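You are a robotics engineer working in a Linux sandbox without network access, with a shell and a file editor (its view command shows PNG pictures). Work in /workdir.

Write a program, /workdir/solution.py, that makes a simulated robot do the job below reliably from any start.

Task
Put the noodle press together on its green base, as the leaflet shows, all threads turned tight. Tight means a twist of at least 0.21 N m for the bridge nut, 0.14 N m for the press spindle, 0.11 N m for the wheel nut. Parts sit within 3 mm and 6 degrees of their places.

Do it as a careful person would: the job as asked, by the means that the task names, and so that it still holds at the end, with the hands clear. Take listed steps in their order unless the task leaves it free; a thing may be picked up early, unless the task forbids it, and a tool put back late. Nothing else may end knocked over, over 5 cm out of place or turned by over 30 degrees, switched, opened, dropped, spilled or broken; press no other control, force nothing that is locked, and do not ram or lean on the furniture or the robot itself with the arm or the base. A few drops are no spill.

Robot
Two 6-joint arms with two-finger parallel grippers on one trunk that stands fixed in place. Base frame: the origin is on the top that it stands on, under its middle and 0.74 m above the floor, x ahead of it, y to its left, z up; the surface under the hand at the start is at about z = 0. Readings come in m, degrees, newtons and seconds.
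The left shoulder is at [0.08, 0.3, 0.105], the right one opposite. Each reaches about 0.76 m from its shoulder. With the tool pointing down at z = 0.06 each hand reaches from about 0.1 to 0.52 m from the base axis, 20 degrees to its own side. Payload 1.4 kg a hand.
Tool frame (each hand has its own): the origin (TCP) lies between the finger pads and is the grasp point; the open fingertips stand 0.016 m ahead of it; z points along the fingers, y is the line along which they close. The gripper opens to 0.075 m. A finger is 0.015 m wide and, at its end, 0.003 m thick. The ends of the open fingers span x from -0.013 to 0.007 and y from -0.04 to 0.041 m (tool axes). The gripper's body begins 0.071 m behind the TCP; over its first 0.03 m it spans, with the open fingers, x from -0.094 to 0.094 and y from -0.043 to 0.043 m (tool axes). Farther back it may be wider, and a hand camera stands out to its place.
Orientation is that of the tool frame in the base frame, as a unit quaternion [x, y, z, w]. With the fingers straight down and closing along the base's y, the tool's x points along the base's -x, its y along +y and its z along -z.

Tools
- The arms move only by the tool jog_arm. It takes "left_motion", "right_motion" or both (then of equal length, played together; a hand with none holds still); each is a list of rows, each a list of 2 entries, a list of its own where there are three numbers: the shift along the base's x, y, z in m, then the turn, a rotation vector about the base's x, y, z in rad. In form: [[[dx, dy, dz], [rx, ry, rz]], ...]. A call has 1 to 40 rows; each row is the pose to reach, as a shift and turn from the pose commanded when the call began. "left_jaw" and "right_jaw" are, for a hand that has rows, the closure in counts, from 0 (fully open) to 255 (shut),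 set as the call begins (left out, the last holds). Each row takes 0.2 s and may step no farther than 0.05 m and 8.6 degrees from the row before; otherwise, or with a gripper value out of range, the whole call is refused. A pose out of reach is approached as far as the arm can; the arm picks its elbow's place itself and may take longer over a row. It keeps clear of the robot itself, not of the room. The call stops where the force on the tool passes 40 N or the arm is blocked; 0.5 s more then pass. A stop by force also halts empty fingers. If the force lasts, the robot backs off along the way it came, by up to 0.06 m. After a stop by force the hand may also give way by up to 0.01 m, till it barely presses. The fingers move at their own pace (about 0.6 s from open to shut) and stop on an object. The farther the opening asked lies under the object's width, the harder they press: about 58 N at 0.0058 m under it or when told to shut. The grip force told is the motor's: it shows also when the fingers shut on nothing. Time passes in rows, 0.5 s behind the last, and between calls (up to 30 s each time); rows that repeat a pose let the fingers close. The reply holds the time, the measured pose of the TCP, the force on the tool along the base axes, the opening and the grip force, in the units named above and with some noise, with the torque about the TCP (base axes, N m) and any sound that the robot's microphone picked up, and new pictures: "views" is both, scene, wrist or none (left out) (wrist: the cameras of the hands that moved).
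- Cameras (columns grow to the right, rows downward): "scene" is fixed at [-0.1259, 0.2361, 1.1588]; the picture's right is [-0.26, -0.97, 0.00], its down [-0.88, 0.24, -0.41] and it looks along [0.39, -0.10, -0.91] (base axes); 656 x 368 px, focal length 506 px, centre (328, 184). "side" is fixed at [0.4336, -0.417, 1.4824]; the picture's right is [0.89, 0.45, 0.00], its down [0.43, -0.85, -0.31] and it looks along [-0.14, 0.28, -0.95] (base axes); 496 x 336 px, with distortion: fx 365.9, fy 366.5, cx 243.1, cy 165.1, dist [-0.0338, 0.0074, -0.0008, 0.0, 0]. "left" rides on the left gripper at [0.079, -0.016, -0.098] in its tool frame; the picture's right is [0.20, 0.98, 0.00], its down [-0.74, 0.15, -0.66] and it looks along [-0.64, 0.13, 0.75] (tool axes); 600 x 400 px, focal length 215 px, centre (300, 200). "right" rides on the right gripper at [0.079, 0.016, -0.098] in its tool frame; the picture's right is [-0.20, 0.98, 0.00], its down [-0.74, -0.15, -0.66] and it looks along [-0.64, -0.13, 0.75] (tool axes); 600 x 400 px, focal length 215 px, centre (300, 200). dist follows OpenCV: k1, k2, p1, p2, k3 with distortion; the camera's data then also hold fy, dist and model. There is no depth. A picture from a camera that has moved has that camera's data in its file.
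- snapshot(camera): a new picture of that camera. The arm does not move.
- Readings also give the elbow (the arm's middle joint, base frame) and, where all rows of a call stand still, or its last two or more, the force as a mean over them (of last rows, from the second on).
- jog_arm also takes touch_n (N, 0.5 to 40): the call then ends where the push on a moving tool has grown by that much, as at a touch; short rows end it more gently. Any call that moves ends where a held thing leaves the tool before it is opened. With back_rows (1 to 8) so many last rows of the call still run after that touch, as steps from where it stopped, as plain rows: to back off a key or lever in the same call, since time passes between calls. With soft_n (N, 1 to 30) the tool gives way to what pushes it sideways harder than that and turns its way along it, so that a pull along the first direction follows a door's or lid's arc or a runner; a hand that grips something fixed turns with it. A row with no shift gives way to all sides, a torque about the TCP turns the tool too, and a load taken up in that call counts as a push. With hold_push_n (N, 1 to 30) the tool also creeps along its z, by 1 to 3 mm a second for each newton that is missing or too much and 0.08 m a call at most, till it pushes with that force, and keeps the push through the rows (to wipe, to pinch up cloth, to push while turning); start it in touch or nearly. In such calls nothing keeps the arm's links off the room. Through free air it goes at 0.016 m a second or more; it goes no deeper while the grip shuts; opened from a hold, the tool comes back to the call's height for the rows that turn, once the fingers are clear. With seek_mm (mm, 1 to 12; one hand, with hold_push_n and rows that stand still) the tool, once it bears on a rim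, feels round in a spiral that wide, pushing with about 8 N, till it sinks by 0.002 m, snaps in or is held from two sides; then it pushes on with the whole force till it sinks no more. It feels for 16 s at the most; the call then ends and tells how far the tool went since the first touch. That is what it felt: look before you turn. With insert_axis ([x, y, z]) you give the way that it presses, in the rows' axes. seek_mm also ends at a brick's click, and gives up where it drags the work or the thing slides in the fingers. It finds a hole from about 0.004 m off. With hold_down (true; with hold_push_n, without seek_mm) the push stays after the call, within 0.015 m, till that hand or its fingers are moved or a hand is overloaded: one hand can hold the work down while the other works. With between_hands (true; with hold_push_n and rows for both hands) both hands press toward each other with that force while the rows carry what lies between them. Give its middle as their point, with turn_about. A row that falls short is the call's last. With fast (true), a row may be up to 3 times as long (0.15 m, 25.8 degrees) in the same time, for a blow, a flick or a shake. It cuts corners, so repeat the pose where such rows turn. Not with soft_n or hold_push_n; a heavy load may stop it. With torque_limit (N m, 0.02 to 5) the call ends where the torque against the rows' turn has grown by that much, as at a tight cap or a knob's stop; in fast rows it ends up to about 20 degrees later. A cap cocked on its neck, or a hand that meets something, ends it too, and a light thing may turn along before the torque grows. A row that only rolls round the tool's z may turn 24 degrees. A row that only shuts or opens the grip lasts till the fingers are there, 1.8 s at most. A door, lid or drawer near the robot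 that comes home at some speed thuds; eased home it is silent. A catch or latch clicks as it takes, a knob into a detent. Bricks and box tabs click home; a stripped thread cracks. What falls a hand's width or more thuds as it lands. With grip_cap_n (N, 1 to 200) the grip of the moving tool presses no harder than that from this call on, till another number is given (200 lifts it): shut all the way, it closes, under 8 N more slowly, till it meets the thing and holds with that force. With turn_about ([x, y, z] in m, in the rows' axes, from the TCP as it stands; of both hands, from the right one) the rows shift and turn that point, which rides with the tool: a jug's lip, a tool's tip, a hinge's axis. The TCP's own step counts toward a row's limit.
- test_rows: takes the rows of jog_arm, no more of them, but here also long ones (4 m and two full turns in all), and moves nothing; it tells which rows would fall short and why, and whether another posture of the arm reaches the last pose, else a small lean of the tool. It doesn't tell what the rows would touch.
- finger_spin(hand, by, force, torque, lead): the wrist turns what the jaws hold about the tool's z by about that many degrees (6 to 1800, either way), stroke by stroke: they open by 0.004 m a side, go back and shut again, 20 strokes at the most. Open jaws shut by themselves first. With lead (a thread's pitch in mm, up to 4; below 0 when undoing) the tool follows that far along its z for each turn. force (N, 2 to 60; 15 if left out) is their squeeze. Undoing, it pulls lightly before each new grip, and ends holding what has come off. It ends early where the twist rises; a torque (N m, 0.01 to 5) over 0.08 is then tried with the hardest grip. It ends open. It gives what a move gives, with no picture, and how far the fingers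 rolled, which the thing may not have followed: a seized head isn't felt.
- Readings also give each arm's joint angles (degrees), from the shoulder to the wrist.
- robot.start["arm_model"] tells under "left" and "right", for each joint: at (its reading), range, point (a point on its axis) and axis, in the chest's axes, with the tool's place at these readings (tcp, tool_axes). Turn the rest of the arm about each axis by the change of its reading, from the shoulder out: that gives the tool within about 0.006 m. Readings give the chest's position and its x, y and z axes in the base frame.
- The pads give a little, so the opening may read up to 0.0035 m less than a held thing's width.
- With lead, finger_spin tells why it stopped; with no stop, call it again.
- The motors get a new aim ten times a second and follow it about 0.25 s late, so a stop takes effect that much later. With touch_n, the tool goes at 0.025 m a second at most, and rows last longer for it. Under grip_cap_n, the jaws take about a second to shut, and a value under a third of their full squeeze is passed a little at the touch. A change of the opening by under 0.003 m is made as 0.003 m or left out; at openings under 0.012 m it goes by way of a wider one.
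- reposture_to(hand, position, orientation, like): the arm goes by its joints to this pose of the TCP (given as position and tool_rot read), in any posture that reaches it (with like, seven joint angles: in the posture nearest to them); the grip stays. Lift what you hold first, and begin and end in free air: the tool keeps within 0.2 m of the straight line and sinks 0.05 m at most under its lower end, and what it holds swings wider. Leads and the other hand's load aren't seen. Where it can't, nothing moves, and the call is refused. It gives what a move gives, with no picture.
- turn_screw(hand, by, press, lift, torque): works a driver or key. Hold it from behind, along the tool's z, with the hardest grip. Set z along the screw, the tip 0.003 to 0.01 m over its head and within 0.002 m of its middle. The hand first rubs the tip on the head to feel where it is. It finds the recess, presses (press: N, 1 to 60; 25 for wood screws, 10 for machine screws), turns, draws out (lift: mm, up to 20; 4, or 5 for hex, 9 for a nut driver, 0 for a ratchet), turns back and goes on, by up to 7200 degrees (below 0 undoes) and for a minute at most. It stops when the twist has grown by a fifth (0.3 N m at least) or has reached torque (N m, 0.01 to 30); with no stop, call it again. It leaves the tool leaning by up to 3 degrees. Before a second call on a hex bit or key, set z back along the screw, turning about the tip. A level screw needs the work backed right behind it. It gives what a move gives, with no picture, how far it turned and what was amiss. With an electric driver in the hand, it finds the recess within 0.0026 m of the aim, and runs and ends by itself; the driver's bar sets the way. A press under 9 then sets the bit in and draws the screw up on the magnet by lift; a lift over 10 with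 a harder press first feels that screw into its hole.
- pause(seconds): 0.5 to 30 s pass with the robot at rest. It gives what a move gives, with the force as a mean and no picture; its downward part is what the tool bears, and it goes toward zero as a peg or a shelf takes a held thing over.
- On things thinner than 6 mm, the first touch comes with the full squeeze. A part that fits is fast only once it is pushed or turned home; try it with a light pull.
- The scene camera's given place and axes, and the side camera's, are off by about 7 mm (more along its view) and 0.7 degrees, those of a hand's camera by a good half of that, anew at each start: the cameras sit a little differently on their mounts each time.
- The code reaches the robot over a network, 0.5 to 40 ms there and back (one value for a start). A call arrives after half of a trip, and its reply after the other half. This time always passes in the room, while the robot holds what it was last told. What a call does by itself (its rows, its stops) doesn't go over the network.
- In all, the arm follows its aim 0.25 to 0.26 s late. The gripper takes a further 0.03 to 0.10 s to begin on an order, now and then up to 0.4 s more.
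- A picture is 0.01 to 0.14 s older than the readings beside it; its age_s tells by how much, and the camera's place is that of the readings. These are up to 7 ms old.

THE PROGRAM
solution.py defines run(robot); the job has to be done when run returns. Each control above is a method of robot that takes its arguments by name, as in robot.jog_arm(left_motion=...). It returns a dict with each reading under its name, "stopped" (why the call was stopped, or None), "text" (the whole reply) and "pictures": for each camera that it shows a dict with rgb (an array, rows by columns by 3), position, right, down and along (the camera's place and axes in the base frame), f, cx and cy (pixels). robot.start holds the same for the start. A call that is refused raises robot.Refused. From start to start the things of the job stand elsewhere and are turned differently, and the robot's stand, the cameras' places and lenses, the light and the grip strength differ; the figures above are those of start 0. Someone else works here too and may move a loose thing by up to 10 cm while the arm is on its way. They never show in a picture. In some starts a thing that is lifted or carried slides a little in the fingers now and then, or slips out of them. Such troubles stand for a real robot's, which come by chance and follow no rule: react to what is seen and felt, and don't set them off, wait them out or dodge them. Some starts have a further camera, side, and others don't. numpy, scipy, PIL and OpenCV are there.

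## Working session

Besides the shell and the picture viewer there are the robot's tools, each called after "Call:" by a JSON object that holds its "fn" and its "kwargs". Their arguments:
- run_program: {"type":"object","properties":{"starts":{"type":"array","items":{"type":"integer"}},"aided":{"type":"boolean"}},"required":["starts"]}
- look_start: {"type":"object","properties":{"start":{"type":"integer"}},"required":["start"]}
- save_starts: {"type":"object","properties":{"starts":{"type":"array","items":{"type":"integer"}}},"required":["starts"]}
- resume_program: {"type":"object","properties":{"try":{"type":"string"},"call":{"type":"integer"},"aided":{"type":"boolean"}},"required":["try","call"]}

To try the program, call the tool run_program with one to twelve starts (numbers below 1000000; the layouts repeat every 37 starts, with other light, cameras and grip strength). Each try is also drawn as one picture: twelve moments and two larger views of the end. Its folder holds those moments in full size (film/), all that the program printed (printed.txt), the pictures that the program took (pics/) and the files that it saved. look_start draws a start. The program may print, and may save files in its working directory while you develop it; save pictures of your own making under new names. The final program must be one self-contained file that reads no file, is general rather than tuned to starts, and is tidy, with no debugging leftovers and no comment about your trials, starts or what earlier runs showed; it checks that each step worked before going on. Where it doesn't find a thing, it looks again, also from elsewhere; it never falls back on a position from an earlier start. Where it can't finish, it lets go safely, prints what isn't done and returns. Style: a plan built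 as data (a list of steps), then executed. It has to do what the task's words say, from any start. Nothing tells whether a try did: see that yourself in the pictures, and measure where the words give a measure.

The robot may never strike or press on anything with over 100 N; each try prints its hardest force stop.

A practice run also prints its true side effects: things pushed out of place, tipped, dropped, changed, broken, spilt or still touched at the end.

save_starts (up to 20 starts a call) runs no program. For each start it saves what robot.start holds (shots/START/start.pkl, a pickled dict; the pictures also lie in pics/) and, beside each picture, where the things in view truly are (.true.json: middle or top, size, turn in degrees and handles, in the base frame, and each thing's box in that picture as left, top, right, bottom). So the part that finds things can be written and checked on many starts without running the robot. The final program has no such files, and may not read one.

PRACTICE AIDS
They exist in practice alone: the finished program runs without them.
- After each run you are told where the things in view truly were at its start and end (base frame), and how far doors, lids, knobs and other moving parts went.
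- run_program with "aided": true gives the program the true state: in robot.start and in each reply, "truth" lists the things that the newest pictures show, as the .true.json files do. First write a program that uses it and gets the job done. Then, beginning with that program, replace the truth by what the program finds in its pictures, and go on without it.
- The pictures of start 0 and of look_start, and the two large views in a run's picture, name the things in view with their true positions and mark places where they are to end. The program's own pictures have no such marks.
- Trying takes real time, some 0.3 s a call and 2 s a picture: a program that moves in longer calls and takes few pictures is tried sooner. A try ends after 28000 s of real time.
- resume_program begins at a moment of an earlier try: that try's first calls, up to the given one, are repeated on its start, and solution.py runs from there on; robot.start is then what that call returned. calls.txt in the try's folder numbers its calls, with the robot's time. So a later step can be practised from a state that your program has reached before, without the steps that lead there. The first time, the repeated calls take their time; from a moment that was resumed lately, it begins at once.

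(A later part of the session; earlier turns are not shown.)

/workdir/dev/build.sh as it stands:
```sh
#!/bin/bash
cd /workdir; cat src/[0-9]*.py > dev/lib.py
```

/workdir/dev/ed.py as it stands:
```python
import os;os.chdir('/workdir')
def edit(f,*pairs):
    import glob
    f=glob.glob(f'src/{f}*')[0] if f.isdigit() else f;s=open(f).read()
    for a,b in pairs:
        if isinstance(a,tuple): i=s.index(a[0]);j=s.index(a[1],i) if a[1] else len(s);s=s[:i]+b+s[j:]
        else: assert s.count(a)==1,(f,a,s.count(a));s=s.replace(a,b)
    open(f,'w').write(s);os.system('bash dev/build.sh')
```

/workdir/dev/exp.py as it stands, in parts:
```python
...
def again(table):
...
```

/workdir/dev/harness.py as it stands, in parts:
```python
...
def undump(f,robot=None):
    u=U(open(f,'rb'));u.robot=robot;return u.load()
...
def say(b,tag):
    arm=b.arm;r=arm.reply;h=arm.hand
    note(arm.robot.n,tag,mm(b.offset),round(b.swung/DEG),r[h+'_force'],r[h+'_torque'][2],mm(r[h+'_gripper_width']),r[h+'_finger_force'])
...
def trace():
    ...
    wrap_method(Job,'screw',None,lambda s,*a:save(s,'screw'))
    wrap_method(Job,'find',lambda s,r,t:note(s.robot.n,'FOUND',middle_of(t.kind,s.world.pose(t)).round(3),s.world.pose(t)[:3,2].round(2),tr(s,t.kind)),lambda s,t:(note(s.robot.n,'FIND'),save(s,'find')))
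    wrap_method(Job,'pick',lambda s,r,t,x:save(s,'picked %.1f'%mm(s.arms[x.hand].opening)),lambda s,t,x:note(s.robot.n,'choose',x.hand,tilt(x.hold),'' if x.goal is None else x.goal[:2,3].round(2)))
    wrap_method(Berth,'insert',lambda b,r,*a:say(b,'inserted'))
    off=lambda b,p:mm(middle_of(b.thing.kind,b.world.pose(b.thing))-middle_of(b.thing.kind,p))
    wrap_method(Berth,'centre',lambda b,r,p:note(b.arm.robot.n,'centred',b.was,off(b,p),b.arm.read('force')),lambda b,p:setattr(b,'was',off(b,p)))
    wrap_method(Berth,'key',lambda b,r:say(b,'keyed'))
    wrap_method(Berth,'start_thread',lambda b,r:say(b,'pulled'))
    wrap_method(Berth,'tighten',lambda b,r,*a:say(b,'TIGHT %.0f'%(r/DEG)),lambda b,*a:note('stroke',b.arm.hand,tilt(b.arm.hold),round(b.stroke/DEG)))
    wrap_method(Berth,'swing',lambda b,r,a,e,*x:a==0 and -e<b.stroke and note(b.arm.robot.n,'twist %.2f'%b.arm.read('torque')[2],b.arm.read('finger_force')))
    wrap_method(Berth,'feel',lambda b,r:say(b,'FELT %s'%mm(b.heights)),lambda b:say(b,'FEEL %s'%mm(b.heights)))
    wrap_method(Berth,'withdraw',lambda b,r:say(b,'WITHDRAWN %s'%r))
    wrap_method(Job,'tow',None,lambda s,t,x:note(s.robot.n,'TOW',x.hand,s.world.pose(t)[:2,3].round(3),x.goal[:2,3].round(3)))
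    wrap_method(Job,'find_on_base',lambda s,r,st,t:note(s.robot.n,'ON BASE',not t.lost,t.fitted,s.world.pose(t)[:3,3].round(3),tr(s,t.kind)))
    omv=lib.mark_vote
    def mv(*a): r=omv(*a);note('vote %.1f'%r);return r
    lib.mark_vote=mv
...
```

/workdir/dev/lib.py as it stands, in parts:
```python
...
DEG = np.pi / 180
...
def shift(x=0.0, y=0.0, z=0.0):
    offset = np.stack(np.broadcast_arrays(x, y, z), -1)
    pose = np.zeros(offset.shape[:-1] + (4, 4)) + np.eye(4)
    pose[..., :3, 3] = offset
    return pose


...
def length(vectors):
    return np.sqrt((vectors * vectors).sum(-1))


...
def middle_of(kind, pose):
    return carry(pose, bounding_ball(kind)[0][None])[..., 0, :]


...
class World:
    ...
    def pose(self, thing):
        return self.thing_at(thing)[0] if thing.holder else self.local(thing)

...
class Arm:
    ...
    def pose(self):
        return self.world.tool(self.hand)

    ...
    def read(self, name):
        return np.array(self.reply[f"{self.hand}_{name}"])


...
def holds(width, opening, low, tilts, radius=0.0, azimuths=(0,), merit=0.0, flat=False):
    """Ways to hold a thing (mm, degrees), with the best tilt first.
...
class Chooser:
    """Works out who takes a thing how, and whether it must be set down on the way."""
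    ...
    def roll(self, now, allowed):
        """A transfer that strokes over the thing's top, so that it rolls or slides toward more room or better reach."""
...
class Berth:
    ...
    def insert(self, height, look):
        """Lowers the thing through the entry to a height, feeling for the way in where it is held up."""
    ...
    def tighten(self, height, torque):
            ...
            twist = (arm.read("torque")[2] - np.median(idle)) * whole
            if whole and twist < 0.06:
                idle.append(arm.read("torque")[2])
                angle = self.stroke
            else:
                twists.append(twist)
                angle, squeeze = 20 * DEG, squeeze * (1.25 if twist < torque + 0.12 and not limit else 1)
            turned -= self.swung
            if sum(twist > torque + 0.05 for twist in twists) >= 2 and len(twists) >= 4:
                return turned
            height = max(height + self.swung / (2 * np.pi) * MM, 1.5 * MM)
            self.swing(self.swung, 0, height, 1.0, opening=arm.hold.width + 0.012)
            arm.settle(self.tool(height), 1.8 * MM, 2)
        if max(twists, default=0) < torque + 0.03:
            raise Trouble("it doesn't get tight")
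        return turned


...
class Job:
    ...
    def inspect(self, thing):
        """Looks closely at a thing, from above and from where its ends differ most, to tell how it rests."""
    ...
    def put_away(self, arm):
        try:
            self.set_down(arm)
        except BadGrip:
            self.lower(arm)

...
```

```bash
cd /workdir/dev; cat > /tmp/e.py <<'E'
from ed import edit
edit('50',("""            if length(miss[:3] * [1, 1, 0.6]) < within and length(miss[3:]) < max(0.7 * DEG, 5 * within):
                break
""","""            arrived = length(miss[:3] * [1, 1, 0.6]) < within and length(miss[3:]) < max(0.7 * DEG, 5 * within)
            if arrived or (miss[2] < -0.005 and self.read("force")[2] > 8):
                break
"""),("till the tool is at the pose; tells how far off it stays","till the tool is at the pose or lands on something; tells how far off it stays"))
edit('60',("shift(-0.05, 0.005), holds(13.4, 30,","shift(-0.05, 0.005), holds(13.4, 44,"),("shift(0.05, 0.005), holds(13.4, 30,","shift(0.05, 0.005), holds(13.4, 44,"),("(10, 30, 50), range(0, 360, 20)","(10, 30, 50, 62, 72), range(0, 360, 20)"))
edit('70',("""                    self.put_away(self.arms[thing.holder])
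                aside""","""                    self.put_away(self.arms[thing.holder])
                    if thing.kind in TUMBLING and not thing.lost:
                        self.inspect(thing)
                aside"""),("ATTEMPTS = 12","ATTEMPTS = 16"))
E
PYTHONPATH=. python /tmp/e.py; cd ..; grep -n "FOUND\|STATE find\|TROUBLE\|TOW" runs/039_start86/notes.txt | tail -32 | head -12 | cut -c1-200;  grep -n "FOUND\|STATE find\|TROUBLE\|TOW" runs/039_start80/notes.txt | tail -32 | head -12| cut -c1-200; grep -n "" runs/039_start84/notes.txt | grep -A60 "STEP 11" | grep -v " look " | cut -c1-200 | head -40
```

```text
137:TROUBLE wooden plunger: neither hand can take it where it seems to be
139:336 STATE find t=568
145:342 FOUND [ 0.751 -0.174  0.02 ] [0.92 0.4  0.  ] [([0.753, -0.17, 0.02], 90, [-0.008, 0.048], -66.0)]
146:TROUBLE wooden plunger: neither hand can take it where it seems to be
148:342 STATE find t=582
154:348 FOUND [ 0.751 -0.174  0.02 ] [0.92 0.4  0.  ] [([0.753, -0.17, 0.02], 90, [-0.008, 0.048], -66.0)]
155:TROUBLE wooden plunger: neither hand can take it where it seems to be
157:348 STATE find t=594
163:354 FOUND [ 0.75  -0.175  0.02 ] [0.92 0.4  0.  ] [([0.753, -0.17, 0.02], 90, [-0.008, 0.048], -66.0)]
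164:TROUBLE wooden plunger: neither hand can take it where it seems to be
166:354 STATE find t=607
172:360 FOUND [ 0.75  -0.175  0.02 ] [0.92 0.4  0.  ] [([0.753, -0.17, 0.02], 90, [-0.008, 0.048], -66.0)]
607:TROUBLE wheel nut: neither hand can take it where it seems to be
609:1579 STATE find t=3438
615:1585 FOUND [ 0.681 -0.673  0.012] [0.04 1.   0.  ] [([0.687, -0.676, 0.012], 88, [-0.005, 0.029], -1.0)]
616:TROUBLE wheel nut: neither hand can take it where it seems to be
618:1585 STATE find t=3449
624:1591 FOUND [ 0.681 -0.672  0.012] [0.04 1.   0.  ] [([0.687, -0.676, 0.012], 88, [-0.005, 0.029], -1.0)]
625:TROUBLE wheel nut: neither hand can take it where it seems to be
627:1591 STATE find t=3460
633:1597 FOUND [ 0.681 -0.672  0.012] [0.03 1.   0.  ] [([0.687, -0.676, 0.012], 88, [-0.005, 0.029], -1.0)]
634:TROUBLE wheel nut: neither hand can take it where it seems to be
636:1597 STATE find t=3472
642:1603 FOUND [ 0.68  -0.671  0.012] [0.04 1.   0.  ] [([0.687, -0.676, 0.012], 88, [-0.005, 0.029], -1.0)]
241:STEP 11 press bridge
242:655 choose left 40 
246:665 STATE picked 26.0 t=1213
247:667 DROPPED from [0.52 0.26 0.08]
248:TROUBLE press bridge: test drop
249:667 FIND
250:667 STATE find t=1216
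255:678 FOUND [0.53  0.258 0.015] [ 0.98 -0.21  0.01] [([0.531, 0.257, 0.015], 90, [0.0, 0.03], 78.0)]
256:678 choose left -90 
260:TROUBLE press bridge: the fingers didn't get it
261:693 choose left -90 
265:TROUBLE press bridge: the fingers didn't get it
266:708 TOW left [0.519 0.259] [0.525 0.294]
269:724 FIND
270:724 STATE find t=1312
274:732 FOUND [0.533 0.273 0.015] [ 0.98 -0.2   0.01] [([0.534, 0.273, 0.015], 90, [0.0, 0.03], 79.0)]
275:732 choose left -90 
279:TROUBLE press bridge: the fingers didn't get it
280:746 choose left -90 
282:TROUBLE press bridge: it isn't where it was
283:751 choose left 40 
287:762 STATE picked 25.5 t=1380
291:772 inserted [-0.4 -0.1  0.7] 0 [1.4, -1.3, 2.2] 0.05 25.5 57.3
293:777 centred [0.4 0.6 0.5] [-0.5  0.1  0.8] [-1.4  0.4 -3.2]
295:PLACED press bridge [0.2 0.9 0.4] [([0.36, -0.049, 0.195], 0, [0.183, 0.207], 89.0)]
296:782 STATE done 11 t=1410
297:STEP 12 bridge nut
298:782 choose right 46 
```

```bash
cd /workdir/dev; export OMP_NUM_THREADS=1; cat > t51.py <<'E'
from harness import *
for d,n in (('039_start86',342),('039_start80',1585)):
    j=undump(f'/workdir/runs/{d}/state{n:04d}.pkl');w=j.world;t=j.wanted;t.lost=False
    t0=time.time();x=Chooser(w,t).roll(w.pose(t),lambda *a:True)
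    print(d,time.time()-t0,x and (x.hand,(w.pose(t)@x.hold.pose)[:3].round(2),middle_of(t.kind,x.goal).round(3)))
E
python t51.py; cd ..; grep -n "STATE find" runs/039_start86/notes.txt | head -8; cat > solution.py <<'E'
import sys; sys.path.insert(0,'/workdir/dev')
from exp import *
run = again({84:('039',667,11,12),86:('039',342,7,8),85:('039',430,6,7),80:('039',1585,16,17)})
E
```

```text
039_start86 0.6413493156433105 ('right', array([[-0.  ,  0.47,  0.88,  0.74],
       [ 1.  ,  0.  , -0.  , -0.18],
       [-0.  ,  0.88, -0.47,  0.03]]), array([ 0.735, -0.137,  0.   ]))
039_start80 0.4466376304626465 ('right', array([[ 0.64,  0.36,  0.68,  0.68],
       [ 0.77, -0.3 , -0.57, -0.67],
       [-0.  ,  0.88, -0.47,  0.02]]), array([ 0.649, -0.672,  0.   ]))
27:80 STATE find t=170
130:329 STATE find t=552
139:336 STATE find t=568
148:342 STATE find t=582
157:348 STATE find t=594
166:354 STATE find t=607
175:360 STATE find t=620
184:366 STATE find t=632
```

Call:
{"fn": "resume_program", "kwargs": {"try": "039_start84", "call": 667, "aided": true}}

```text
start 84: the program ran to its end; ended at 1381 s after 87 calls; force stops 0; side effects: none; picture: runs/040_start84/film.png
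truly, at the start (base frame, m): drip pan middle [0.199, 0.136, 0.009], turned 21.0 degrees; noodle sieve middle [0.227, 0.311, 0.013], turned 2.0 degrees; barrel yoke middle [0.379, 0.204, 0.008], turned 63.0 degrees; noodle die middle [0.081, -0.157, 0.007], turned -167.0 degrees; dough barrel middle [0.557, -0.403, 0.03], turned 117.0 degrees; wooden plunger middle [0.494, -0.164, 0.04], turned 88.0 degrees; thrust pad middle [0.375, -0.473, 0.009], turned 9.0 degrees; press bridge middle [0.542, 0.339, 0.012], turned 58.0 degrees; short pillar middle [0.23, -0.54, 0.028], turned -17.0 degrees; tall pillar middle [0.433, -0.246, 0.05], turned -79.0 degrees; short pillar middle [0.513, 0.037, 0.028], turned -19.0 degrees; tall pillar middle [0.332, -0.205, 0.05], turned -97.0 degrees; hand wheel middle [0.157, 0.436, 0.006], turned -169.0 degrees; bridge nut middle [0.367, -0.364, 0.01], turned -52.0 degrees; bridge nut middle [0.342, -0.426, 0.01], turned -100.0 degrees; press spindle middle [0.521, -0.084, 0.013], turned -159.0 degrees
truly, at the end (base frame, m): drip pan middle [0.359, -0.048, 0.027], turned -10.0 degrees; noodle sieve middle [0.358, -0.049, 0.034], turned -12.0 degrees; barrel yoke middle [0.36, -0.049, 0.081], turned 89.0 degrees; noodle die middle [0.359, -0.049, 0.09], turned -84.0 degrees; dough barrel middle [0.36, -0.05, 0.116], turned 127.0 degrees; wooden plunger middle [0.36, -0.05, 0.126], turned 78.0 degrees; thrust pad middle [0.359, -0.05, 0.167], turned 77.0 degrees; press bridge middle [0.36, -0.05, 0.195], turned 89.0 degrees; short pillar middle [0.359, -0.131, 0.046], turned 68.0 degrees; tall pillar middle [0.359, -0.131, 0.133], turned -59.0 degrees; short pillar middle [0.361, 0.032, 0.046], turned -20.0 degrees; tall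 pillar middle [0.36, 0.033, 0.133], turned -89.0 degrees; hand wheel middle [0.157, 0.436, 0.006], turned -169.0 degrees; bridge nut middle [0.367, -0.364, 0.01], turned -52.0 degrees; bridge nut middle [0.342, -0.426, 0.01], turned -100.0 degrees; press spindle middle [0.521, -0.084, 0.013], turned -159.0 degrees
```

Call:
{"fn": "resume_program", "kwargs": {"try": "039_start86", "call": 342, "aided": true}}

```text
start 86: the program ran to its end; ended at 1323 s after 441 calls; force stops 0; side effects: none; picture: runs/041_start86/film.png
truly, at the start (base frame, m): drip pan middle [0.167, 0.419, 0.009], turned 119.0 degrees; noodle sieve middle [0.097, 0.576, 0.013], turned -24.0 degrees; barrel yoke middle [0.394, 0.511, 0.008], turned -101.0 degrees; noodle die middle [0.442, -0.259, 0.007], turned 105.0 degrees; dough barrel middle [0.203, 0.295, 0.03], turned 118.0 degrees; wooden plunger middle [0.591, -0.062, 0.04], turned 40.0 degrees; thrust pad middle [0.236, 0.211, 0.009], turned 113.0 degrees; press bridge middle [0.594, 0.56, 0.012], turned -166.0 degrees; short pillar middle [0.471, 0.248, 0.028], turned 108.0 degrees; tall pillar middle [0.437, 0.069, 0.05], turned -94.0 degrees; short pillar middle [0.39, -0.041, 0.028], turned 97.0 degrees; tall pillar middle [0.393, 0.062, 0.05], turned -78.0 degrees; hand wheel middle [0.432, 0.707, 0.006], turned -152.0 degrees; bridge nut middle [0.285, -0.027, 0.01], turned 67.0 degrees; bridge nut middle [0.175, 0.05, 0.01], turned 154.0 degrees; press spindle middle [0.262, -0.209, 0.013], turned -86.0 degrees
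truly, at the end (base frame, m): drip pan middle [0.361, 0.25, 0.027], turned 120.0 degrees; noodle sieve middle [0.361, 0.25, 0.034], turned -138.0 degrees; barrel yoke middle [0.361, 0.251, 0.081], turned 90.0 degrees; noodle die middle [0.361, 0.25, 0.09], turned 165.0 degrees; dough barrel middle [0.361, 0.251, 0.116], turned 88.0 degrees; wooden plunger middle [0.362, 0.251, 0.126], turned -44.0 degrees; thrust pad middle [0.236, 0.211, 0.009], turned 113.0 degrees; press bridge middle [0.594, 0.56, 0.012], turned -166.0 degrees; short pillar middle [0.361, 0.332, 0.046], turned 68.0 degrees; tall pillar middle [0.437, 0.069, 0.05], turned -94.0 degrees; short pillar middle [0.361, 0.168, 0.046], turned 117.0 degrees; tall pillar middle [0.393, 0.062, 0.05], turned -78.0 degrees; hand wheel middle [0.432, 0.707, 0.006], turned -152.0 degrees; bridge nut middle [0.285, -0.027, 0.01], turned 67.0 degrees; bridge nut middle [0.175, 0.05, 0.01], turned 154.0 degrees; press spindle middle [0.262, -0.209, 0.013], turned -86.0 degrees
```

```bash
cd /workdir; for d in runs/040_start84 runs/041_start86; do grep -v " look \|vote" $d/notes.txt | cut -c1-190 | head -50; echo; done
```

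```text
STEP 11 press bridge
667 FIND
667 STATE find t=1216
678 FOUND [0.53  0.258 0.015] [ 0.98 -0.21  0.01] [([0.531, 0.257, 0.015], 90, [0.0, 0.03], 78.0)]
678 choose left -90 
689 STATE picked 13.7 t=1264
TROUBLE press bridge: it can't be set down as it is held
718 choose left 40 
729 STATE picked 25.5 t=1339
739 inserted [ 0.1 -0.2  0.5] 0 [0.7, -1.5, 1.0] 0.0 25.2 57.2
747 centred [-1.1 -0.2  0.5] [0.3 0.2 0.5] [ 0.4 -1.7 -0.1]
PLACED press bridge [-0.2 -0.7  0.6] [([0.36, -0.05, 0.195], 0, [0.183, 0.207], 89.0)]
752 STATE done 11 t=1373
END

STEP 7 wooden plunger
342 FIND
342 STATE find t=582
348 FOUND [ 0.751 -0.174  0.02 ] [0.91 0.4  0.  ] [([0.753, -0.17, 0.02], 90, [-0.008, 0.048], -66.0)]
348 TOW right [ 0.715 -0.19 ] [ 0.699 -0.153]
363 FIND
363 STATE find t=611
374 FOUND [ 0.796 -0.273  0.02 ] [ 0.91  0.42 -0.  ] [([0.799, -0.27, 0.02], 90, [-0.006, 0.047], 114.0)]
374 TOW right [ 0.76  -0.289] [ 0.743 -0.253]
386 FIND
386 STATE find t=659
394 FOUND [ 0.787 -0.257  0.02 ] [ 0.9   0.43 -0.  ] [([0.789, -0.253, 0.02], 90, [-0.003, 0.044], 115.0)]
394 TOW right [ 0.752 -0.274] [ 0.734 -0.238]
409 FIND
409 STATE find t=697
417 FOUND [ 0.768 -0.245  0.02 ] [0.87 0.5  0.  ] [([0.772, -0.241, 0.02], 90, [-0.008, 0.049], 119.0)]
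417 TOW right [ 0.734 -0.265] [ 0.715 -0.23 ]
430 FIND
430 STATE find t=739
437 FOUND [ 0.761 -0.239  0.02 ] [0.87 0.5  0.  ] [([0.765, -0.233, 0.02], 90, [-0.001, 0.042], 120.0)]
437 TOW right [ 0.727 -0.258] [ 0.707 -0.224]
453 FIND
453 STATE find t=777
460 FOUND [ 0.78  -0.277  0.02 ] [ 0.88  0.47 -0.  ] [([0.785, -0.27, 0.02], 90, [-0.003, 0.044], 118.0)]
460 TOW right [ 0.745 -0.295] [ 0.726 -0.26 ]
TROUBLE wooden plunger: no grip suits its place
476 FIND
476 STATE find t=814
483 FOUND [ 0.767 -0.258  0.02 ] [0.87 0.49 0.  ] [([0.772, -0.252, 0.02], 90, [-0.008, 0.049], 119.0)]
483 TOW right [ 0.732 -0.277] [ 0.713 -0.242]
499 FIND
499 STATE find t=852
506 FOUND [ 0.749 -0.245  0.02 ] [ 0.87  0.49 -0.  ] [([0.754, -0.238, 0.02], 90, [-0.006, 0.047], -60.0)]
506 TOW right [ 0.715 -0.264] [ 0.695 -0.229]
522 FIND
522 STATE find t=889
529 FOUND [ 0.75  -0.245  0.02 ] [0.86 0.5  0.  ] [([0.756, -0.238, 0.02], 90, [-0.007, 0.048], -60.0)]
529 TOW right [ 0.716 -0.265] [ 0.696 -0.23 ]
545 FIND
545 STATE find t=927
552 FOUND [ 0.739 -0.231  0.02 ] [0.87 0.5  0.  ] [([0.745, -0.224, 0.02], 90, [-0.003, 0.044], -60.0)]
552 TOW right [ 0.705 -0.25 ] [ 0.685 -0.216]
568 FIND
568 STATE find t=964
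575 FOUND [ 0.727 -0.223  0.02 ] [ 0.86  0.5  -0.  ] [([0.733, -0.215, 0.02], 90, [-0.007, 0.048], -59.0)]
575 TOW right [ 0.693 -0.242] [ 0.673 -0.208]
588 FIND
588 STATE find t=999
597 FOUND [ 0.715 -0.206  0.02 ] [ 0.86  0.5  -0.  ] [([0.722, -0.198, 0.02], 90, [-0.004, 0.044], -59.0)]
597 TOW right [ 0.681 -0.225] [ 0.661 -0.191]
```

```bash
cd /workdir; cat > dev/lint.py <<'E'
import ast,re,sys,builtins,symtable
s=open('/workdir/dev/lib.py').read();T=ast.parse(s)
words=re.findall(r'[A-Za-z_]\w*',s)
from collections import Counter
used=Counter([n.id for n in ast.walk(T) if isinstance(n,ast.Name) and isinstance(n.ctx,ast.Load)]+[n.attr for n in ast.walk(T) if isinstance(n,ast.Attribute) and isinstance(n.ctx,ast.Load)])
for n in ast.walk(T):
    if isinstance(n,(ast.FunctionDef,ast.ClassDef)) and not used[n.name] and not n.name.startswith('__'): print('unused def',n.name)
    if isinstance(n,ast.alias) and not used[n.asname or n.name]: print('unused import',n.name)
    if isinstance(n,ast.Attribute) and isinstance(n.ctx,ast.Store) and not used[n.attr]: print('unused attr',n.attr)
    if isinstance(n,ast.FunctionDef):
        L={x.id for x in ast.walk(n) if isinstance(x,ast.Name) and isinstance(x.ctx,ast.Load)}
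        for x in ast.walk(n):
            v=x.id if isinstance(x,ast.Name) and isinstance(x.ctx,ast.Store) else x.arg if isinstance(x,ast.arg) else None
            if v and v not in L and v not in('_','self'): print('unused local',n.name,v)
for n in T.body:
    if isinstance(n,ast.Assign):
        for x in ast.walk(n.targets[0]):
            if isinstance(x,ast.Name) and not used[x.id]: print('unused const',x.id)
st=symtable.symtable(s,'l','exec');G={x.get_name() for x in st.get_symbols() if x.is_assigned() or x.is_imported() or x.is_namespace()}
def go(t):
    for x in t.get_symbols():
        if x.is_global() and x.get_name() not in G and not hasattr(builtins,x.get_name()): print('undefined',t.get_name(),x.get_name())
    for c in t.get_children(): go(c)
go(st)
print('lines',len(s.split('\n')),'longest',max(map(len,s.split('\n'))),'over130',sum(len(l)>130 for l in s.split('\n')),'over120',sum(len(l)>120 for l in s.split('\n')))
E
python dev/lint.py; cat src/00_head.py; grep -n "open(\|print(\|truth\|pickle\|start [0-9]\|trial\|earlier" dev/lib.py
```

```text
unused def wrap
unused def run
lines 2665 longest 140 over130 13 over120 63
"""Assembles the noodle press on its green base.

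The hand cameras find the parts and, from the same pictures, calibrate the arms.  Each step
of PLAN is then planned (hand, grip, way), carried out and checked by sight and by feel.
"""
import re
from collections import namedtuple
from contextlib import contextmanager, suppress
from dataclasses import dataclass
from functools import lru_cache, partial
from itertools import compress, product

import cv2
import numpy as np
from scipy.linalg import cho_factor, cho_solve
from scipy.ndimage import gaussian_filter, gaussian_filter1d, maximum_filter1d
from scipy.spatial.transform import Rotation

MM = 0.001
DEG = np.pi / 180
UP = np.array([0.0, 0.0, 1.0])


477:    def is_open(self, pixels, margin=3.0):
752:        table = rgb[plain & view.is_open(pixels, 12) & (length(spots[:, :2] - [0.33, 0]) < 0.6)]
778:            shown = (carry(seen, placed)[:, 2] > 0.02) & view.is_open(pixels) & ~balls_hide(robot, eye, placed)
903:        trials = np.mgrid[-10:10.1:1, -10:10.1:1, -16:16.1:1.6].reshape(3, -1).T * MM
904:        pixels = views[0].project(carry(inverse(self.mounts[hand]), points) - trials[:, None])
907:        self.belief.mean[self.belief.index["mount", hand][:3]] = trials[np.clip(rise, -0.02, 0.06).mean(1).argmax()]
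975:        if cv2.contourArea(contour) > 12 and view.is_open(contour[:, 0], 2.9).mean() > 0.85:
1121:        shown = view.is_open(pixels)
1241:        wave += ((red - 0.4) * view.is_open(pixels) * np.exp(6j * angles) / length(seen) ** 2).sum()
1260:    shown = view.is_open(pixels).all(0)
2638:                print(f"{step.kind}: {trouble}")
2663:        print(f"Stopped: {trouble}.  Not done: {', '.join(step.kind for step in steps)}.")
```

```bash
cd /workdir/dev; grep -n -A3 "^def wrap" ../src/*; cat > /tmp/e.py <<'E'
from ed import edit
import re
s=open('src/10_geom.py').read();s2=re.sub(r'def wrap\(.*?\n\n\n','',s,1,re.S);open('src/10_geom.py','w').write(s2);print(len(s)-len(s2))
edit('65',("len(twists) >= 4:\n                return turned","len(twists) >= 4:\n                return"),("""get tight")
        return turned""",'get tight")'))
edit('dev/harness.py',("say(b,'TIGHT %.0f'%(r/DEG))","say(b,'TIGHT 0')"))
E
PYTHONPATH=. python /tmp/e.py; cd ..; python dev/lint.py; cp dev/lib.py solution.py; python -c "import solution"; cp -r src src_042
```

```text
../src/10_geom.py:74:def wrap(angle, period=2 * np.pi):
../src/10_geom.py-75-    return (angle + period / 2) % period - period / 2
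../src/10_geom.py-76-
../src/10_geom.py-77-
91
unused def run
lines 2660 longest 140 over130 13 over120 63/tmp/e.py:3: DeprecationWarning: 'count' is passed as positional argument
  s=open('src/10_geom.py').read();s2=re.sub(r'def wrap\(.*?\n\n\n','',s,1,re.S);open('src/10_geom.py','w').write(s2);print(len(s)-len(s2))
```

Call:
{"fn": "run_program", "kwargs": {"starts": [111,112,113,114,115,116,117,118,119,120]}}

```text
start 111: the program ran to its end; ended at 2424 s after 1006 calls; force stops 0; side effects: none; picture: runs/042_start111/film.png
truly, at the start (base frame, m): drip pan middle [0.304, 0.275, 0.009], turned 25.0 degrees; noodle sieve middle [0.206, 0.447, 0.013], turned -155.0 degrees; barrel yoke middle [0.443, 0.292, 0.008], turned -87.0 degrees; noodle die middle [0.074, -0.165, 0.007], turned -35.0 degrees; dough barrel middle [0.33, -0.222, 0.03], turned 107.0 degrees; wooden plunger middle [0.403, -0.358, 0.04], turned -112.0 degrees; thrust pad middle [0.479, 0.019, 0.009], turned -75.0 degrees; press bridge middle [0.562, 0.441, 0.012], turned 86.0 degrees; short pillar middle [0.238, 0.049, 0.028], turned 26.0 degrees; tall pillar middle [0.404, -0.146, 0.05], turned -67.0 degrees; short pillar middle [0.192, 0.15, 0.028], turned -34.0 degrees; tall pillar middle [0.488, -0.184, 0.05], turned -98.0 degrees; hand wheel middle [0.453, 0.463, 0.006], turned -85.0 degrees; bridge nut middle [0.562, -0.225, 0.01], turned 114.0 degrees; bridge nut middle [0.302, -0.34, 0.01], turned -99.0 degrees; press spindle middle [0.614, -0.33, 0.013], turned -3.0 degrees
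truly, at the end (base frame, m): drip pan middle [0.361, 0.051, 0.027], turned -76.0 degrees; noodle sieve middle [0.361, 0.05, 0.034], turned 128.0 degrees; barrel yoke middle [0.36, 0.049, 0.081], turned -90.0 degrees; noodle die middle [0.36, 0.05, 0.09], turned 94.0 degrees; dough barrel middle [0.359, 0.05, 0.116], turned 157.0 degrees; wooden plunger middle [0.36, 0.05, 0.126], turned -73.0 degrees; thrust pad middle [0.36, 0.051, 0.167], turned -33.0 degrees; press bridge middle [0.36, 0.05, 0.195], turned 90.0 degrees; short pillar middle [0.36, 0.132, 0.045], turned -19.0 degrees; tall pillar middle [0.361, 0.132, 0.133], turned -57.0 degrees; short pillar middle [0.36, -0.032, 0.045], turned -64.0 degrees; tall pillar middle [0.36, -0.032, 0.133], turned -68.0 degrees; hand wheel middle [0.36, 0.05, 0.231], turned -118.0 degrees; bridge nut middle [0.36, 0.132, 0.207], turned -158.0 degrees; bridge nut middle [0.36, -0.032, 0.207], turned -18.0 degrees; press spindle middle [0.36, 0.05, 0.212], turned 15.0 degrees
short pillar: it can't be set down as it is held
noodle die: it slipped out of the fingers
press spindle: it slipped out of the fingers
hand wheel: it slipped out of the fingers

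start 112: the program ran to its end; ended at 2266 s after 958 calls; force stops 0; side effects: none; picture: runs/042_start112/film.png
truly, at the start (base frame, m): drip pan middle [0.155, 0.016, 0.009], turned 103.0 degrees; noodle sieve middle [0.332, 0.026, 0.013], turned 1.0 degrees; barrel yoke middle [0.311, 0.166, 0.008], turned 176.0 degrees; noodle die middle [0.218, -0.339, 0.007], turned -172.0 degrees; dough barrel middle [0.179, -0.153, 0.03], turned 72.0 degrees; wooden plunger middle [0.398, -0.624, 0.04], turned 86.0 degrees; thrust pad middle [0.474, -0.571, 0.009], turned 92.0 degrees; press bridge middle [0.554, 0.165, 0.012], turned 2.0 degrees; short pillar middle [0.516, -0.277, 0.028], turned -69.0 degrees; tall pillar middle [0.465, -0.223, 0.05], turned -72.0 degrees; short pillar middle [0.511, -0.123, 0.028], turned -124.0 degrees; tall pillar middle [0.351, -0.307, 0.05], turned -75.0 degrees; hand wheel middle [0.336, 0.37, 0.006], turned 153.0 degrees; bridge nut middle [0.352, -0.516, 0.01], turned 26.0 degrees; bridge nut middle [0.222, -0.403, 0.01], turned -14.0 degrees; press spindle middle [0.367, -0.379, 0.013], turned 111.0 degrees
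truly, at the end (base frame, m): drip pan middle [0.361, -0.149, 0.027], turned 64.0 degrees; noodle sieve middle [0.361, -0.149, 0.034], turned -21.0 degrees; barrel yoke middle [0.36, -0.151, 0.081], turned 90.0 degrees; noodle die middle [0.36, -0.15, 0.09], turned -121.0 degrees; dough barrel middle [0.361, -0.15, 0.116], turned 62.0 degrees; wooden plunger middle [0.361, -0.15, 0.126], turned 145.0 degrees; thrust pad middle [0.36, -0.15, 0.167], turned 132.0 degrees; press bridge middle [0.359, -0.15, 0.195], turned -90.0 degrees; short pillar middle [0.36, -0.232, 0.045], turned -88.0 degrees; tall pillar middle [0.361, -0.068, 0.133], turned -112.0 degrees; short pillar middle [0.36, -0.068, 0.045], turned -104.0 degrees; tall pillar middle [0.36, -0.232, 0.133], turned -65.0 degrees; hand wheel middle [0.359, -0.15, 0.231], turned 66.0 degrees; bridge nut middle [0.36, -0.232, 0.207], turned 108.0 degrees; bridge nut middle [0.36, -0.068, 0.207], turned 117.0 degrees; press spindle middle [0.359, -0.15, 0.212], turned -100.0 degrees
press bridge: it can't be set down as it is held
hand wheel: it slipped out of the fingers

start 113: the program ran to its end; ended at 2194 s after 886 calls; force stops 0; side effects: none; picture: runs/042_start113/film.png
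truly, at the start (base frame, m): drip pan middle [0.142, 0.469, 0.009], turned -127.0 degrees; noodle sieve middle [0.545, 0.664, 0.013], turned 168.0 degrees; barrel yoke middle [0.395, 0.49, 0.008], turned -61.0 degrees; noodle die middle [0.11, 0.167, 0.007], turned 7.0 degrees; dough barrel middle [0.098, 0.005, 0.03], turned 176.0 degrees; wooden plunger middle [0.464, -0.179, 0.04], turned -6.0 degrees; thrust pad middle [0.426, 0.004, 0.009], turned -48.0 degrees; press bridge middle [0.577, 0.487, 0.012], turned -61.0 degrees; short pillar middle [0.255, 0.373, 0.028], turned -107.0 degrees; tall pillar middle [0.375, 0.075, 0.05], turned -127.0 degrees; short pillar middle [0.192, 0.201, 0.028], turned -6.0 degrees; tall pillar middle [0.379, -0.006, 0.05], turned -91.0 degrees; hand wheel middle [0.339, 0.701, 0.006], turned 0.0 degrees; bridge nut middle [0.473, 0.219, 0.01], turned 73.0 degrees; bridge nut middle [0.428, -0.306, 0.01], turned 56.0 degrees; press spindle middle [0.478, 0.121, 0.013], turned 72.0 degrees
truly, at the end (base frame, m): drip pan middle [0.359, 0.249, 0.027], turned -132.0 degrees; noodle sieve middle [0.359, 0.25, 0.034], turned 99.0 degrees; barrel yoke middle [0.36, 0.25, 0.081], turned -90.0 degrees; noodle die middle [0.361, 0.25, 0.09], turned 36.0 degrees; dough barrel middle [0.362, 0.25, 0.116], turned -15.0 degrees; wooden plunger middle [0.362, 0.249, 0.126], turned 30.0 degrees; thrust pad middle [0.362, 0.249, 0.167], turned 23.0 degrees; press bridge middle [0.36, 0.25, 0.195], turned -90.0 degrees; short pillar middle [0.361, 0.332, 0.045], turned -146.0 degrees; tall pillar middle [0.361, 0.332, 0.133], turned -106.0 degrees; short pillar middle [0.36, 0.168, 0.045], turned -15.0 degrees; tall pillar middle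 [0.36, 0.168, 0.133], turned -69.0 degrees; hand wheel middle [0.36, 0.25, 0.231], turned -27.0 degrees; bridge nut middle [0.36, 0.332, 0.207], turned 56.0 degrees; bridge nut middle [0.36, 0.168, 0.207], turned 139.0 degrees; press spindle middle [0.36, 0.25, 0.212], turned -154.0 degrees
dough barrel: the fingers didn't get it

start 114: the program ran to its end; ended at 2330 s after 945 calls; force stops 0; side effects: none; picture: runs/042_start114/film.png
truly, at the start (base frame, m): drip pan middle [0.164, 0.414, 0.009], turned 7.0 degrees; noodle sieve middle [0.2, 0.666, 0.013], turned 20.0 degrees; barrel yoke middle [0.364, 0.481, 0.008], turned -87.0 degrees; noodle die middle [0.138, 0.154, 0.007], turned 158.0 degrees; dough barrel middle [0.098, -0.064, 0.03], turned -70.0 degrees; wooden plunger middle [0.614, -0.148, 0.04], turned 41.0 degrees; thrust pad middle [0.274, -0.128, 0.009], turned 84.0 degrees; press bridge middle [0.498, 0.526, 0.012], turned 97.0 degrees; short pillar middle [0.236, -0.065, 0.028], turned -7.0 degrees; tall pillar middle [0.34, 0.072, 0.05], turned -87.0 degrees; short pillar middle [0.109, -0.166, 0.028], turned 101.0 degrees; tall pillar middle [0.483, 0.089, 0.05], turned -93.0 degrees; hand wheel middle [0.459, 0.738, 0.006], turned -140.0 degrees; bridge nut middle [0.225, 0.133, 0.01], turned 115.0 degrees; bridge nut middle [0.338, -0.146, 0.01], turned -64.0 degrees; press spindle middle [0.391, 0.067, 0.013], turned 76.0 degrees
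truly, at the end (base frame, m): drip pan middle [0.359, 0.249, 0.027], turned 9.0 degrees; noodle sieve middle [0.36, 0.25, 0.034], turned -80.0 degrees; barrel yoke middle [0.36, 0.25, 0.081], turned -90.0 degrees; noodle die middle [0.36, 0.25, 0.09], turned 176.0 degrees; dough barrel middle [0.36, 0.25, 0.116], turned 51.0 degrees; wooden plunger middle [0.361, 0.25, 0.126], turned 90.0 degrees; thrust pad middle [0.36, 0.251, 0.167], turned 135.0 degrees; press bridge middle [0.36, 0.25, 0.195], turned 90.0 degrees; short pillar middle [0.361, 0.332, 0.045], turned 63.0 degrees; tall pillar middle [0.359, 0.332, 0.133], turned -47.0 degrees; short pillar middle [0.36, 0.169, 0.045], turned 140.0 degrees; tall pillar middle [0.36, 0.168, 0.133], turned -113.0 degrees; hand wheel middle [0.36, 0.25, 0.231], turned -179.0 degrees; bridge nut middle [0.36, 0.332, 0.207], turned -126.0 degrees; bridge nut middle [0.36, 0.168, 0.207], turned 10.0 degrees; press spindle middle [0.36, 0.25, 0.212], turned -124.0 degrees
noodle sieve: it slipped out of the fingers
short pillar: it can't be set down as it is held

start 115: the program ran to its end; ended at 2175 s after 865 calls; force stops 0; side effects: none; picture: runs/042_start115/film.png
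truly, at the start (base frame, m): drip pan middle [0.179, -0.045, 0.009], turned -95.0 degrees; noodle sieve middle [0.154, 0.465, 0.013], turned -11.0 degrees; barrel yoke middle [0.395, 0.247, 0.008], turned -17.0 degrees; noodle die middle [0.201, 0.091, 0.007], turned -37.0 degrees; dough barrel middle [0.326, -0.196, 0.03], turned 130.0 degrees; wooden plunger middle [0.249, -0.386, 0.04], turned 163.0 degrees; thrust pad middle [0.236, -0.202, 0.009], turned 137.0 degrees; press bridge middle [0.253, 0.35, 0.012], turned 173.0 degrees; short pillar middle [0.503, -0.171, 0.028], turned 101.0 degrees; tall pillar middle [0.403, -0.092, 0.05], turned -94.0 degrees; short pillar middle [0.413, -0.465, 0.028], turned -79.0 degrees; tall pillar middle [0.49, -0.101, 0.05], turned -122.0 degrees; hand wheel middle [0.48, 0.408, 0.006], turned 100.0 degrees; bridge nut middle [0.304, -0.111, 0.01], turned 82.0 degrees; bridge nut middle [0.54, -0.402, 0.01], turned -176.0 degrees; press spindle middle [0.153, -0.173, 0.013], turned 173.0 degrees
truly, at the end (base frame, m): drip pan middle [0.36, 0.049, 0.027], turned -58.0 degrees; noodle sieve middle [0.359, 0.05, 0.034], turned -88.0 degrees; barrel yoke middle [0.361, 0.05, 0.081], turned -90.0 degrees; noodle die middle [0.361, 0.049, 0.09], turned -97.0 degrees; dough barrel middle [0.362, 0.049, 0.116], turned 179.0 degrees; wooden plunger middle [0.362, 0.049, 0.126], turned -92.0 degrees; thrust pad middle [0.362, 0.048, 0.167], turned 155.0 degrees; press bridge middle [0.36, 0.05, 0.195], turned 90.0 degrees; short pillar middle [0.36, 0.133, 0.045], turned 124.0 degrees; tall pillar middle [0.36, 0.132, 0.133], turned -94.0 degrees; short pillar middle [0.36, -0.031, 0.045], turned 2.0 degrees; tall pillar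 middle [0.359, -0.032, 0.133], turned -111.0 degrees; hand wheel middle [0.36, 0.05, 0.231], turned 65.0 degrees; bridge nut middle [0.36, 0.132, 0.207], turned 143.0 degrees; bridge nut middle [0.36, -0.032, 0.207], turned -81.0 degrees; press spindle middle [0.36, 0.05, 0.212], turned -67.0 degrees
barrel yoke: it isn't where it was

start 116: the program ran to its end; ended at 2222 s after 904 calls; force stops 0; side effects: none; picture: runs/042_start116/film.png
truly, at the start (base frame, m): drip pan middle [0.182, 0.074, 0.009], turned 171.0 degrees; noodle sieve middle [0.216, 0.27, 0.013], turned 26.0 degrees; barrel yoke middle [0.383, 0.203, 0.008], turned -109.0 degrees; noodle die middle [0.358, -0.222, 0.007], turned 88.0 degrees; dough barrel middle [0.151, -0.554, 0.03], turned -56.0 degrees; wooden plunger middle [0.247, -0.438, 0.04], turned -41.0 degrees; thrust pad middle [0.449, -0.551, 0.009], turned 163.0 degrees; press bridge middle [0.522, 0.256, 0.012], turned -114.0 degrees; short pillar middle [0.275, -0.53, 0.028], turned 81.0 degrees; tall pillar middle [0.506, -0.193, 0.05], turned -102.0 degrees; short pillar middle [0.214, -0.277, 0.028], turned -107.0 degrees; tall pillar middle [0.353, -0.34, 0.05], turned -104.0 degrees; hand wheel middle [0.391, 0.467, 0.006], turned 1.0 degrees; bridge nut middle [0.539, -0.465, 0.01], turned 21.0 degrees; bridge nut middle [0.496, -0.271, 0.01], turned -26.0 degrees; press spindle middle [0.17, -0.061, 0.013], turned -163.0 degrees
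truly, at the end (base frame, m): drip pan middle [0.36, -0.049, 0.027], turned 127.0 degrees; noodle sieve middle [0.359, -0.05, 0.034], turned 43.0 degrees; barrel yoke middle [0.36, -0.05, 0.081], turned -90.0 degrees; noodle die middle [0.36, -0.05, 0.09], turned 137.0 degrees; dough barrel middle [0.36, -0.05, 0.116], turned 24.0 degrees; wooden plunger middle [0.361, -0.049, 0.126], turned 45.0 degrees; thrust pad middle [0.36, -0.05, 0.167], turned -136.0 degrees; press bridge middle [0.36, -0.05, 0.195], turned -90.0 degrees; short pillar middle [0.36, -0.132, 0.045], turned 139.0 degrees; tall pillar middle [0.36, 0.032, 0.133], turned -70.0 degrees; short pillar middle [0.36, 0.031, 0.045], turned -77.0 degrees; tall pillar middle [0.36, -0.132, 0.133], turned -65.0 degrees; hand wheel middle [0.359, -0.05, 0.231], turned 6.0 degrees; bridge nut middle [0.36, -0.132, 0.207], turned 108.0 degrees; bridge nut middle [0.36, 0.032, 0.207], turned 65.0 degrees; press spindle middle [0.36, -0.05, 0.212], turned -170.0 degrees

start 117: the program ran to its end; ended at 2406 s after 991 calls; force stops 0; side effects: none; picture: runs/042_start117/film.png
truly, at the start (base frame, m): drip pan middle [0.124, 0.109, 0.009], turned -103.0 degrees; noodle sieve middle [0.287, 0.17, 0.013], turned 137.0 degrees; barrel yoke middle [0.463, 0.268, 0.008], turned 96.0 degrees; noodle die middle [0.238, -0.053, 0.007], turned 14.0 degrees; dough barrel middle [0.258, -0.368, 0.03], turned 145.0 degrees; wooden plunger middle [0.219, -0.214, 0.04], turned 0.0 degrees; thrust pad middle [0.294, -0.525, 0.009], turned -170.0 degrees; press bridge middle [0.613, 0.295, 0.012], turned -129.0 degrees; short pillar middle [0.53, -0.02, 0.028], turned -154.0 degrees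; tall pillar middle [0.468, -0.218, 0.05], turned -84.0 degrees; short pillar middle [0.172, -0.111, 0.028], turned 82.0 degrees; tall pillar middle [0.405, -0.303, 0.05], turned -126.0 degrees; hand wheel middle [0.292, 0.506, 0.006], turned 169.0 degrees; bridge nut middle [0.344, -0.462, 0.01], turned -144.0 degrees; bridge nut middle [0.35, -0.266, 0.01], turned 103.0 degrees; press spindle middle [0.467, -0.508, 0.013], turned -170.0 degrees
truly, at the end (base frame, m): drip pan middle [0.36, -0.049, 0.027], turned -129.0 degrees; noodle sieve middle [0.36, -0.049, 0.034], turned 124.0 degrees; barrel yoke middle [0.361, -0.051, 0.081], turned 90.0 degrees; noodle die middle [0.36, -0.05, 0.09], turned -16.0 degrees; dough barrel middle [0.361, -0.05, 0.116], turned 135.0 degrees; wooden plunger middle [0.361, -0.051, 0.126], turned 81.0 degrees; thrust pad middle [0.36, -0.051, 0.167], turned -96.0 degrees; press bridge middle [0.359, -0.05, 0.195], turned 90.0 degrees; short pillar middle [0.36, 0.032, 0.045], turned -140.0 degrees; tall pillar middle [0.36, 0.033, 0.133], turned -45.0 degrees; short pillar middle [0.361, -0.132, 0.045], turned 101.0 degrees; tall pillar middle [0.361, -0.132, 0.133], turned -96.0 degrees; hand wheel middle [0.359, -0.05, 0.231], turned 120.0 degrees; bridge nut middle [0.36, -0.132, 0.207], turned -45.0 degrees; bridge nut middle [0.36, 0.032, 0.207], turned 157.0 degrees; press spindle middle [0.359, -0.05, 0.212], turned -55.0 degrees
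barrel yoke: it can't be set down as it is held
wooden plunger: it isn't where it was
press bridge: it slipped out of the fingers
press bridge: the arm was stopped on its way
hand wheel: it isn't where it was

start 118: the program ran to its end; ended at 2211 s after 902 calls; force stops 0; side effects: none; picture: runs/042_start118/film.png
truly, at the start (base frame, m): drip pan middle [0.22, 0.437, 0.009], turned 101.0 degrees; noodle sieve middle [0.152, 0.594, 0.013], turned 126.0 degrees; barrel yoke middle [0.441, 0.496, 0.008], turned -91.0 degrees; noodle die middle [0.076, 0.137, 0.007], turned 163.0 degrees; dough barrel middle [0.206, 0.307, 0.03], turned -74.0 degrees; wooden plunger middle [0.205, 0.158, 0.04], turned 16.0 degrees; thrust pad middle [0.627, -0.18, 0.009], turned 1.0 degrees; press bridge middle [0.542, 0.467, 0.012], turned 87.0 degrees; short pillar middle [0.315, 0.103, 0.028], turned -79.0 degrees; tall pillar middle [0.479, 0.052, 0.05], turned -103.0 degrees; short pillar middle [0.543, 0.144, 0.028], turned 36.0 degrees; tall pillar middle [0.343, 0.023, 0.05], turned -125.0 degrees; hand wheel middle [0.354, 0.685, 0.006], turned -117.0 degrees; bridge nut middle [0.354, -0.066, 0.01], turned 177.0 degrees; bridge nut middle [0.285, 0.002, 0.01], turned 140.0 degrees; press spindle middle [0.265, -0.118, 0.013], turned -112.0 degrees
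truly, at the end (base frame, m): drip pan middle [0.36, 0.251, 0.027], turned 30.0 degrees; noodle sieve middle [0.359, 0.25, 0.034], turned 16.0 degrees; barrel yoke middle [0.36, 0.249, 0.081], turned -90.0 degrees; noodle die middle [0.36, 0.25, 0.09], turned -145.0 degrees; dough barrel middle [0.36, 0.25, 0.116], turned -109.0 degrees; wooden plunger middle [0.36, 0.25, 0.126], turned 25.0 degrees; thrust pad middle [0.36, 0.251, 0.167], turned 40.0 degrees; press bridge middle [0.36, 0.251, 0.195], turned 90.0 degrees; short pillar middle [0.361, 0.332, 0.045], turned 11.0 degrees; tall pillar middle [0.36, 0.332, 0.133], turned -73.0 degrees; short pillar middle [0.36, 0.169, 0.045], turned 58.0 degrees; tall pillar middle [0.36, 0.168, 0.133], turned -104.0 degrees; hand wheel middle [0.36, 0.251, 0.231], turned -149.0 degrees; bridge nut middle [0.359, 0.168, 0.207], turned -117.0 degrees; bridge nut middle [0.36, 0.332, 0.207], turned -120.0 degrees; press spindle middle [0.36, 0.251, 0.212], turned 141.0 degrees
press spindle: it doesn't go in

start 119: the program ran to its end; ended at 2244 s after 932 calls; force stops 0; side effects: none; picture: runs/042_start119/film.png
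truly, at the start (base frame, m): drip pan middle [0.206, 0.36, 0.009], turned 120.0 degrees; noodle sieve middle [0.186, 0.521, 0.013], turned -39.0 degrees; barrel yoke middle [0.354, 0.405, 0.008], turned -98.0 degrees; noodle die middle [0.364, -0.058, 0.007], turned -83.0 degrees; dough barrel middle [0.321, -0.382, 0.03], turned -176.0 degrees; wooden plunger middle [0.277, -0.055, 0.04], turned 100.0 degrees; thrust pad middle [0.55, -0.041, 0.009], turned -14.0 degrees; press bridge middle [0.513, 0.302, 0.012], turned -90.0 degrees; short pillar middle [0.259, -0.238, 0.028], turned 8.0 degrees; tall pillar middle [0.471, 0.045, 0.05], turned -93.0 degrees; short pillar middle [0.437, -0.325, 0.028], turned -119.0 degrees; tall pillar middle [0.505, -0.014, 0.05], turned -81.0 degrees; hand wheel middle [0.354, 0.579, 0.006], turned 169.0 degrees; bridge nut middle [0.516, 0.064, 0.01], turned 105.0 degrees; bridge nut middle [0.623, -0.123, 0.01], turned 163.0 degrees; press spindle middle [0.429, -0.237, 0.013], turned 4.0 degrees
truly, at the end (base frame, m): drip pan middle [0.361, 0.15, 0.027], turned -26.0 degrees; noodle sieve middle [0.362, 0.15, 0.034], turned -125.0 degrees; barrel yoke middle [0.361, 0.151, 0.081], turned -90.0 degrees; noodle die middle [0.36, 0.15, 0.09], turned -45.0 degrees; dough barrel middle [0.36, 0.151, 0.116], turned -136.0 degrees; wooden plunger middle [0.36, 0.15, 0.126], turned 128.0 degrees; thrust pad middle [0.359, 0.151, 0.167], turned -61.0 degrees; press bridge middle [0.36, 0.15, 0.195], turned -90.0 degrees; short pillar middle [0.36, 0.232, 0.045], turned 61.0 degrees; tall pillar middle [0.36, 0.232, 0.133], turned -12.0 degrees; short pillar middle [0.36, 0.068, 0.045], turned -68.0 degrees; tall pillar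 middle [0.359, 0.068, 0.133], turned -112.0 degrees; hand wheel middle [0.36, 0.151, 0.231], turned 136.0 degrees; bridge nut middle [0.36, 0.232, 0.207], turned -158.0 degrees; bridge nut middle [0.36, 0.068, 0.207], turned -120.0 degrees; press spindle middle [0.36, 0.15, 0.212], turned -111.0 degrees
press spindle: the arm was stopped on its way

start 120: the program ran to its end; ended at 1618 s after 961 calls; force stops 9, the hardest at 52 N; side effects: none; picture: runs/042_start120/film.png
truly, at the start (base frame, m): drip pan middle [0.205, 0.116, 0.009], turned 153.0 degrees; noodle sieve middle [0.222, 0.314, 0.013], turned -69.0 degrees; barrel yoke middle [0.374, 0.292, 0.008], turned 94.0 degrees; noodle die middle [0.607, -0.348, 0.007], turned -127.0 degrees; dough barrel middle [0.238, -0.413, 0.03], turned 127.0 degrees; wooden plunger middle [0.345, -0.157, 0.04], turned 156.0 degrees; thrust pad middle [0.194, -0.184, 0.009], turned 30.0 degrees; press bridge middle [0.498, 0.379, 0.012], turned -97.0 degrees; short pillar middle [0.484, 0.016, 0.028], turned 180.0 degrees; tall pillar middle [0.466, -0.182, 0.05], turned -88.0 degrees; short pillar middle [0.167, -0.046, 0.028], turned -61.0 degrees; tall pillar middle [0.516, -0.207, 0.05], turned -84.0 degrees; hand wheel middle [0.337, 0.51, 0.006], turned -111.0 degrees; bridge nut middle [0.577, -0.177, 0.01], turned 55.0 degrees; bridge nut middle [0.242, -0.2, 0.01], turned 152.0 degrees; press spindle middle [0.318, -0.254, 0.013], turned 151.0 degrees
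truly, at the end (base frame, m): drip pan middle [0.373, 0.009, 0.027], turned 123.0 degrees; noodle sieve middle [0.373, 0.01, 0.034], turned -91.0 degrees; barrel yoke middle [0.374, 0.011, 0.074], turned 79.0 degrees; noodle die middle [0.374, 0.012, 0.083], turned 11.0 degrees; dough barrel middle [0.238, -0.413, 0.03], turned 127.0 degrees; wooden plunger middle [0.345, -0.157, 0.04], turned 156.0 degrees; thrust pad middle [0.194, -0.184, 0.009], turned 30.0 degrees; press bridge middle [0.498, 0.379, 0.012], turned -97.0 degrees; short pillar middle [0.354, 0.079, 0.046], turned 121.0 degrees; tall pillar middle [0.466, -0.182, 0.05], turned -88.0 degrees; short pillar middle [0.359, -0.071, 0.046], turned -44.0 degrees; tall pillar middle [0.516, -0.207, 0.05], turned -84.0 degrees; hand wheel middle [0.337, 0.51, 0.006], turned -111.0 degrees; bridge nut middle [0.577, -0.177, 0.01], turned 55.0 degrees; bridge nut middle [0.242, -0.2, 0.01], turned 152.0 degrees; press spindle middle [0.318, -0.254, 0.013], turned 151.0 degrees
short pillar: it doesn't sit in its place
short pillar: it doesn't sit in its place
short pillar: the base has shifted
barrel yoke: it can't be set down as it is held
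barrel yoke: it can't be set down as it is held
barrel yoke: it doesn't sit in its place
noodle die: it doesn't sit in its place
noodle die: it doesn't sit in its place
noodle die: it doesn't sit in its place
noodle die: it doesn't sit in its place
noodle die: the fingers didn't get it
noodle die: it doesn't sit in its place
noodle die: it doesn't sit in its place
noodle die: it doesn't sit in its place
noodle die: it doesn't sit in its place
noodle die: it doesn't sit in its place
noodle die: it doesn't sit in its place
noodle die: it doesn't sit in its place
noodle die: the fingers didn't get it
noodle die: it doesn't sit in its place
noodle die: it doesn't sit in its place
noodle die: it doesn't sit in its place
Stopped: the noodle die could not be fitted.  Not done: noodle die, dough barrel, wooden plunger, thrust pad, tall pillar, tall pillar, press bridge, bridge nut, bridge nut, press spindle, hand wheel, wheel nut.
```

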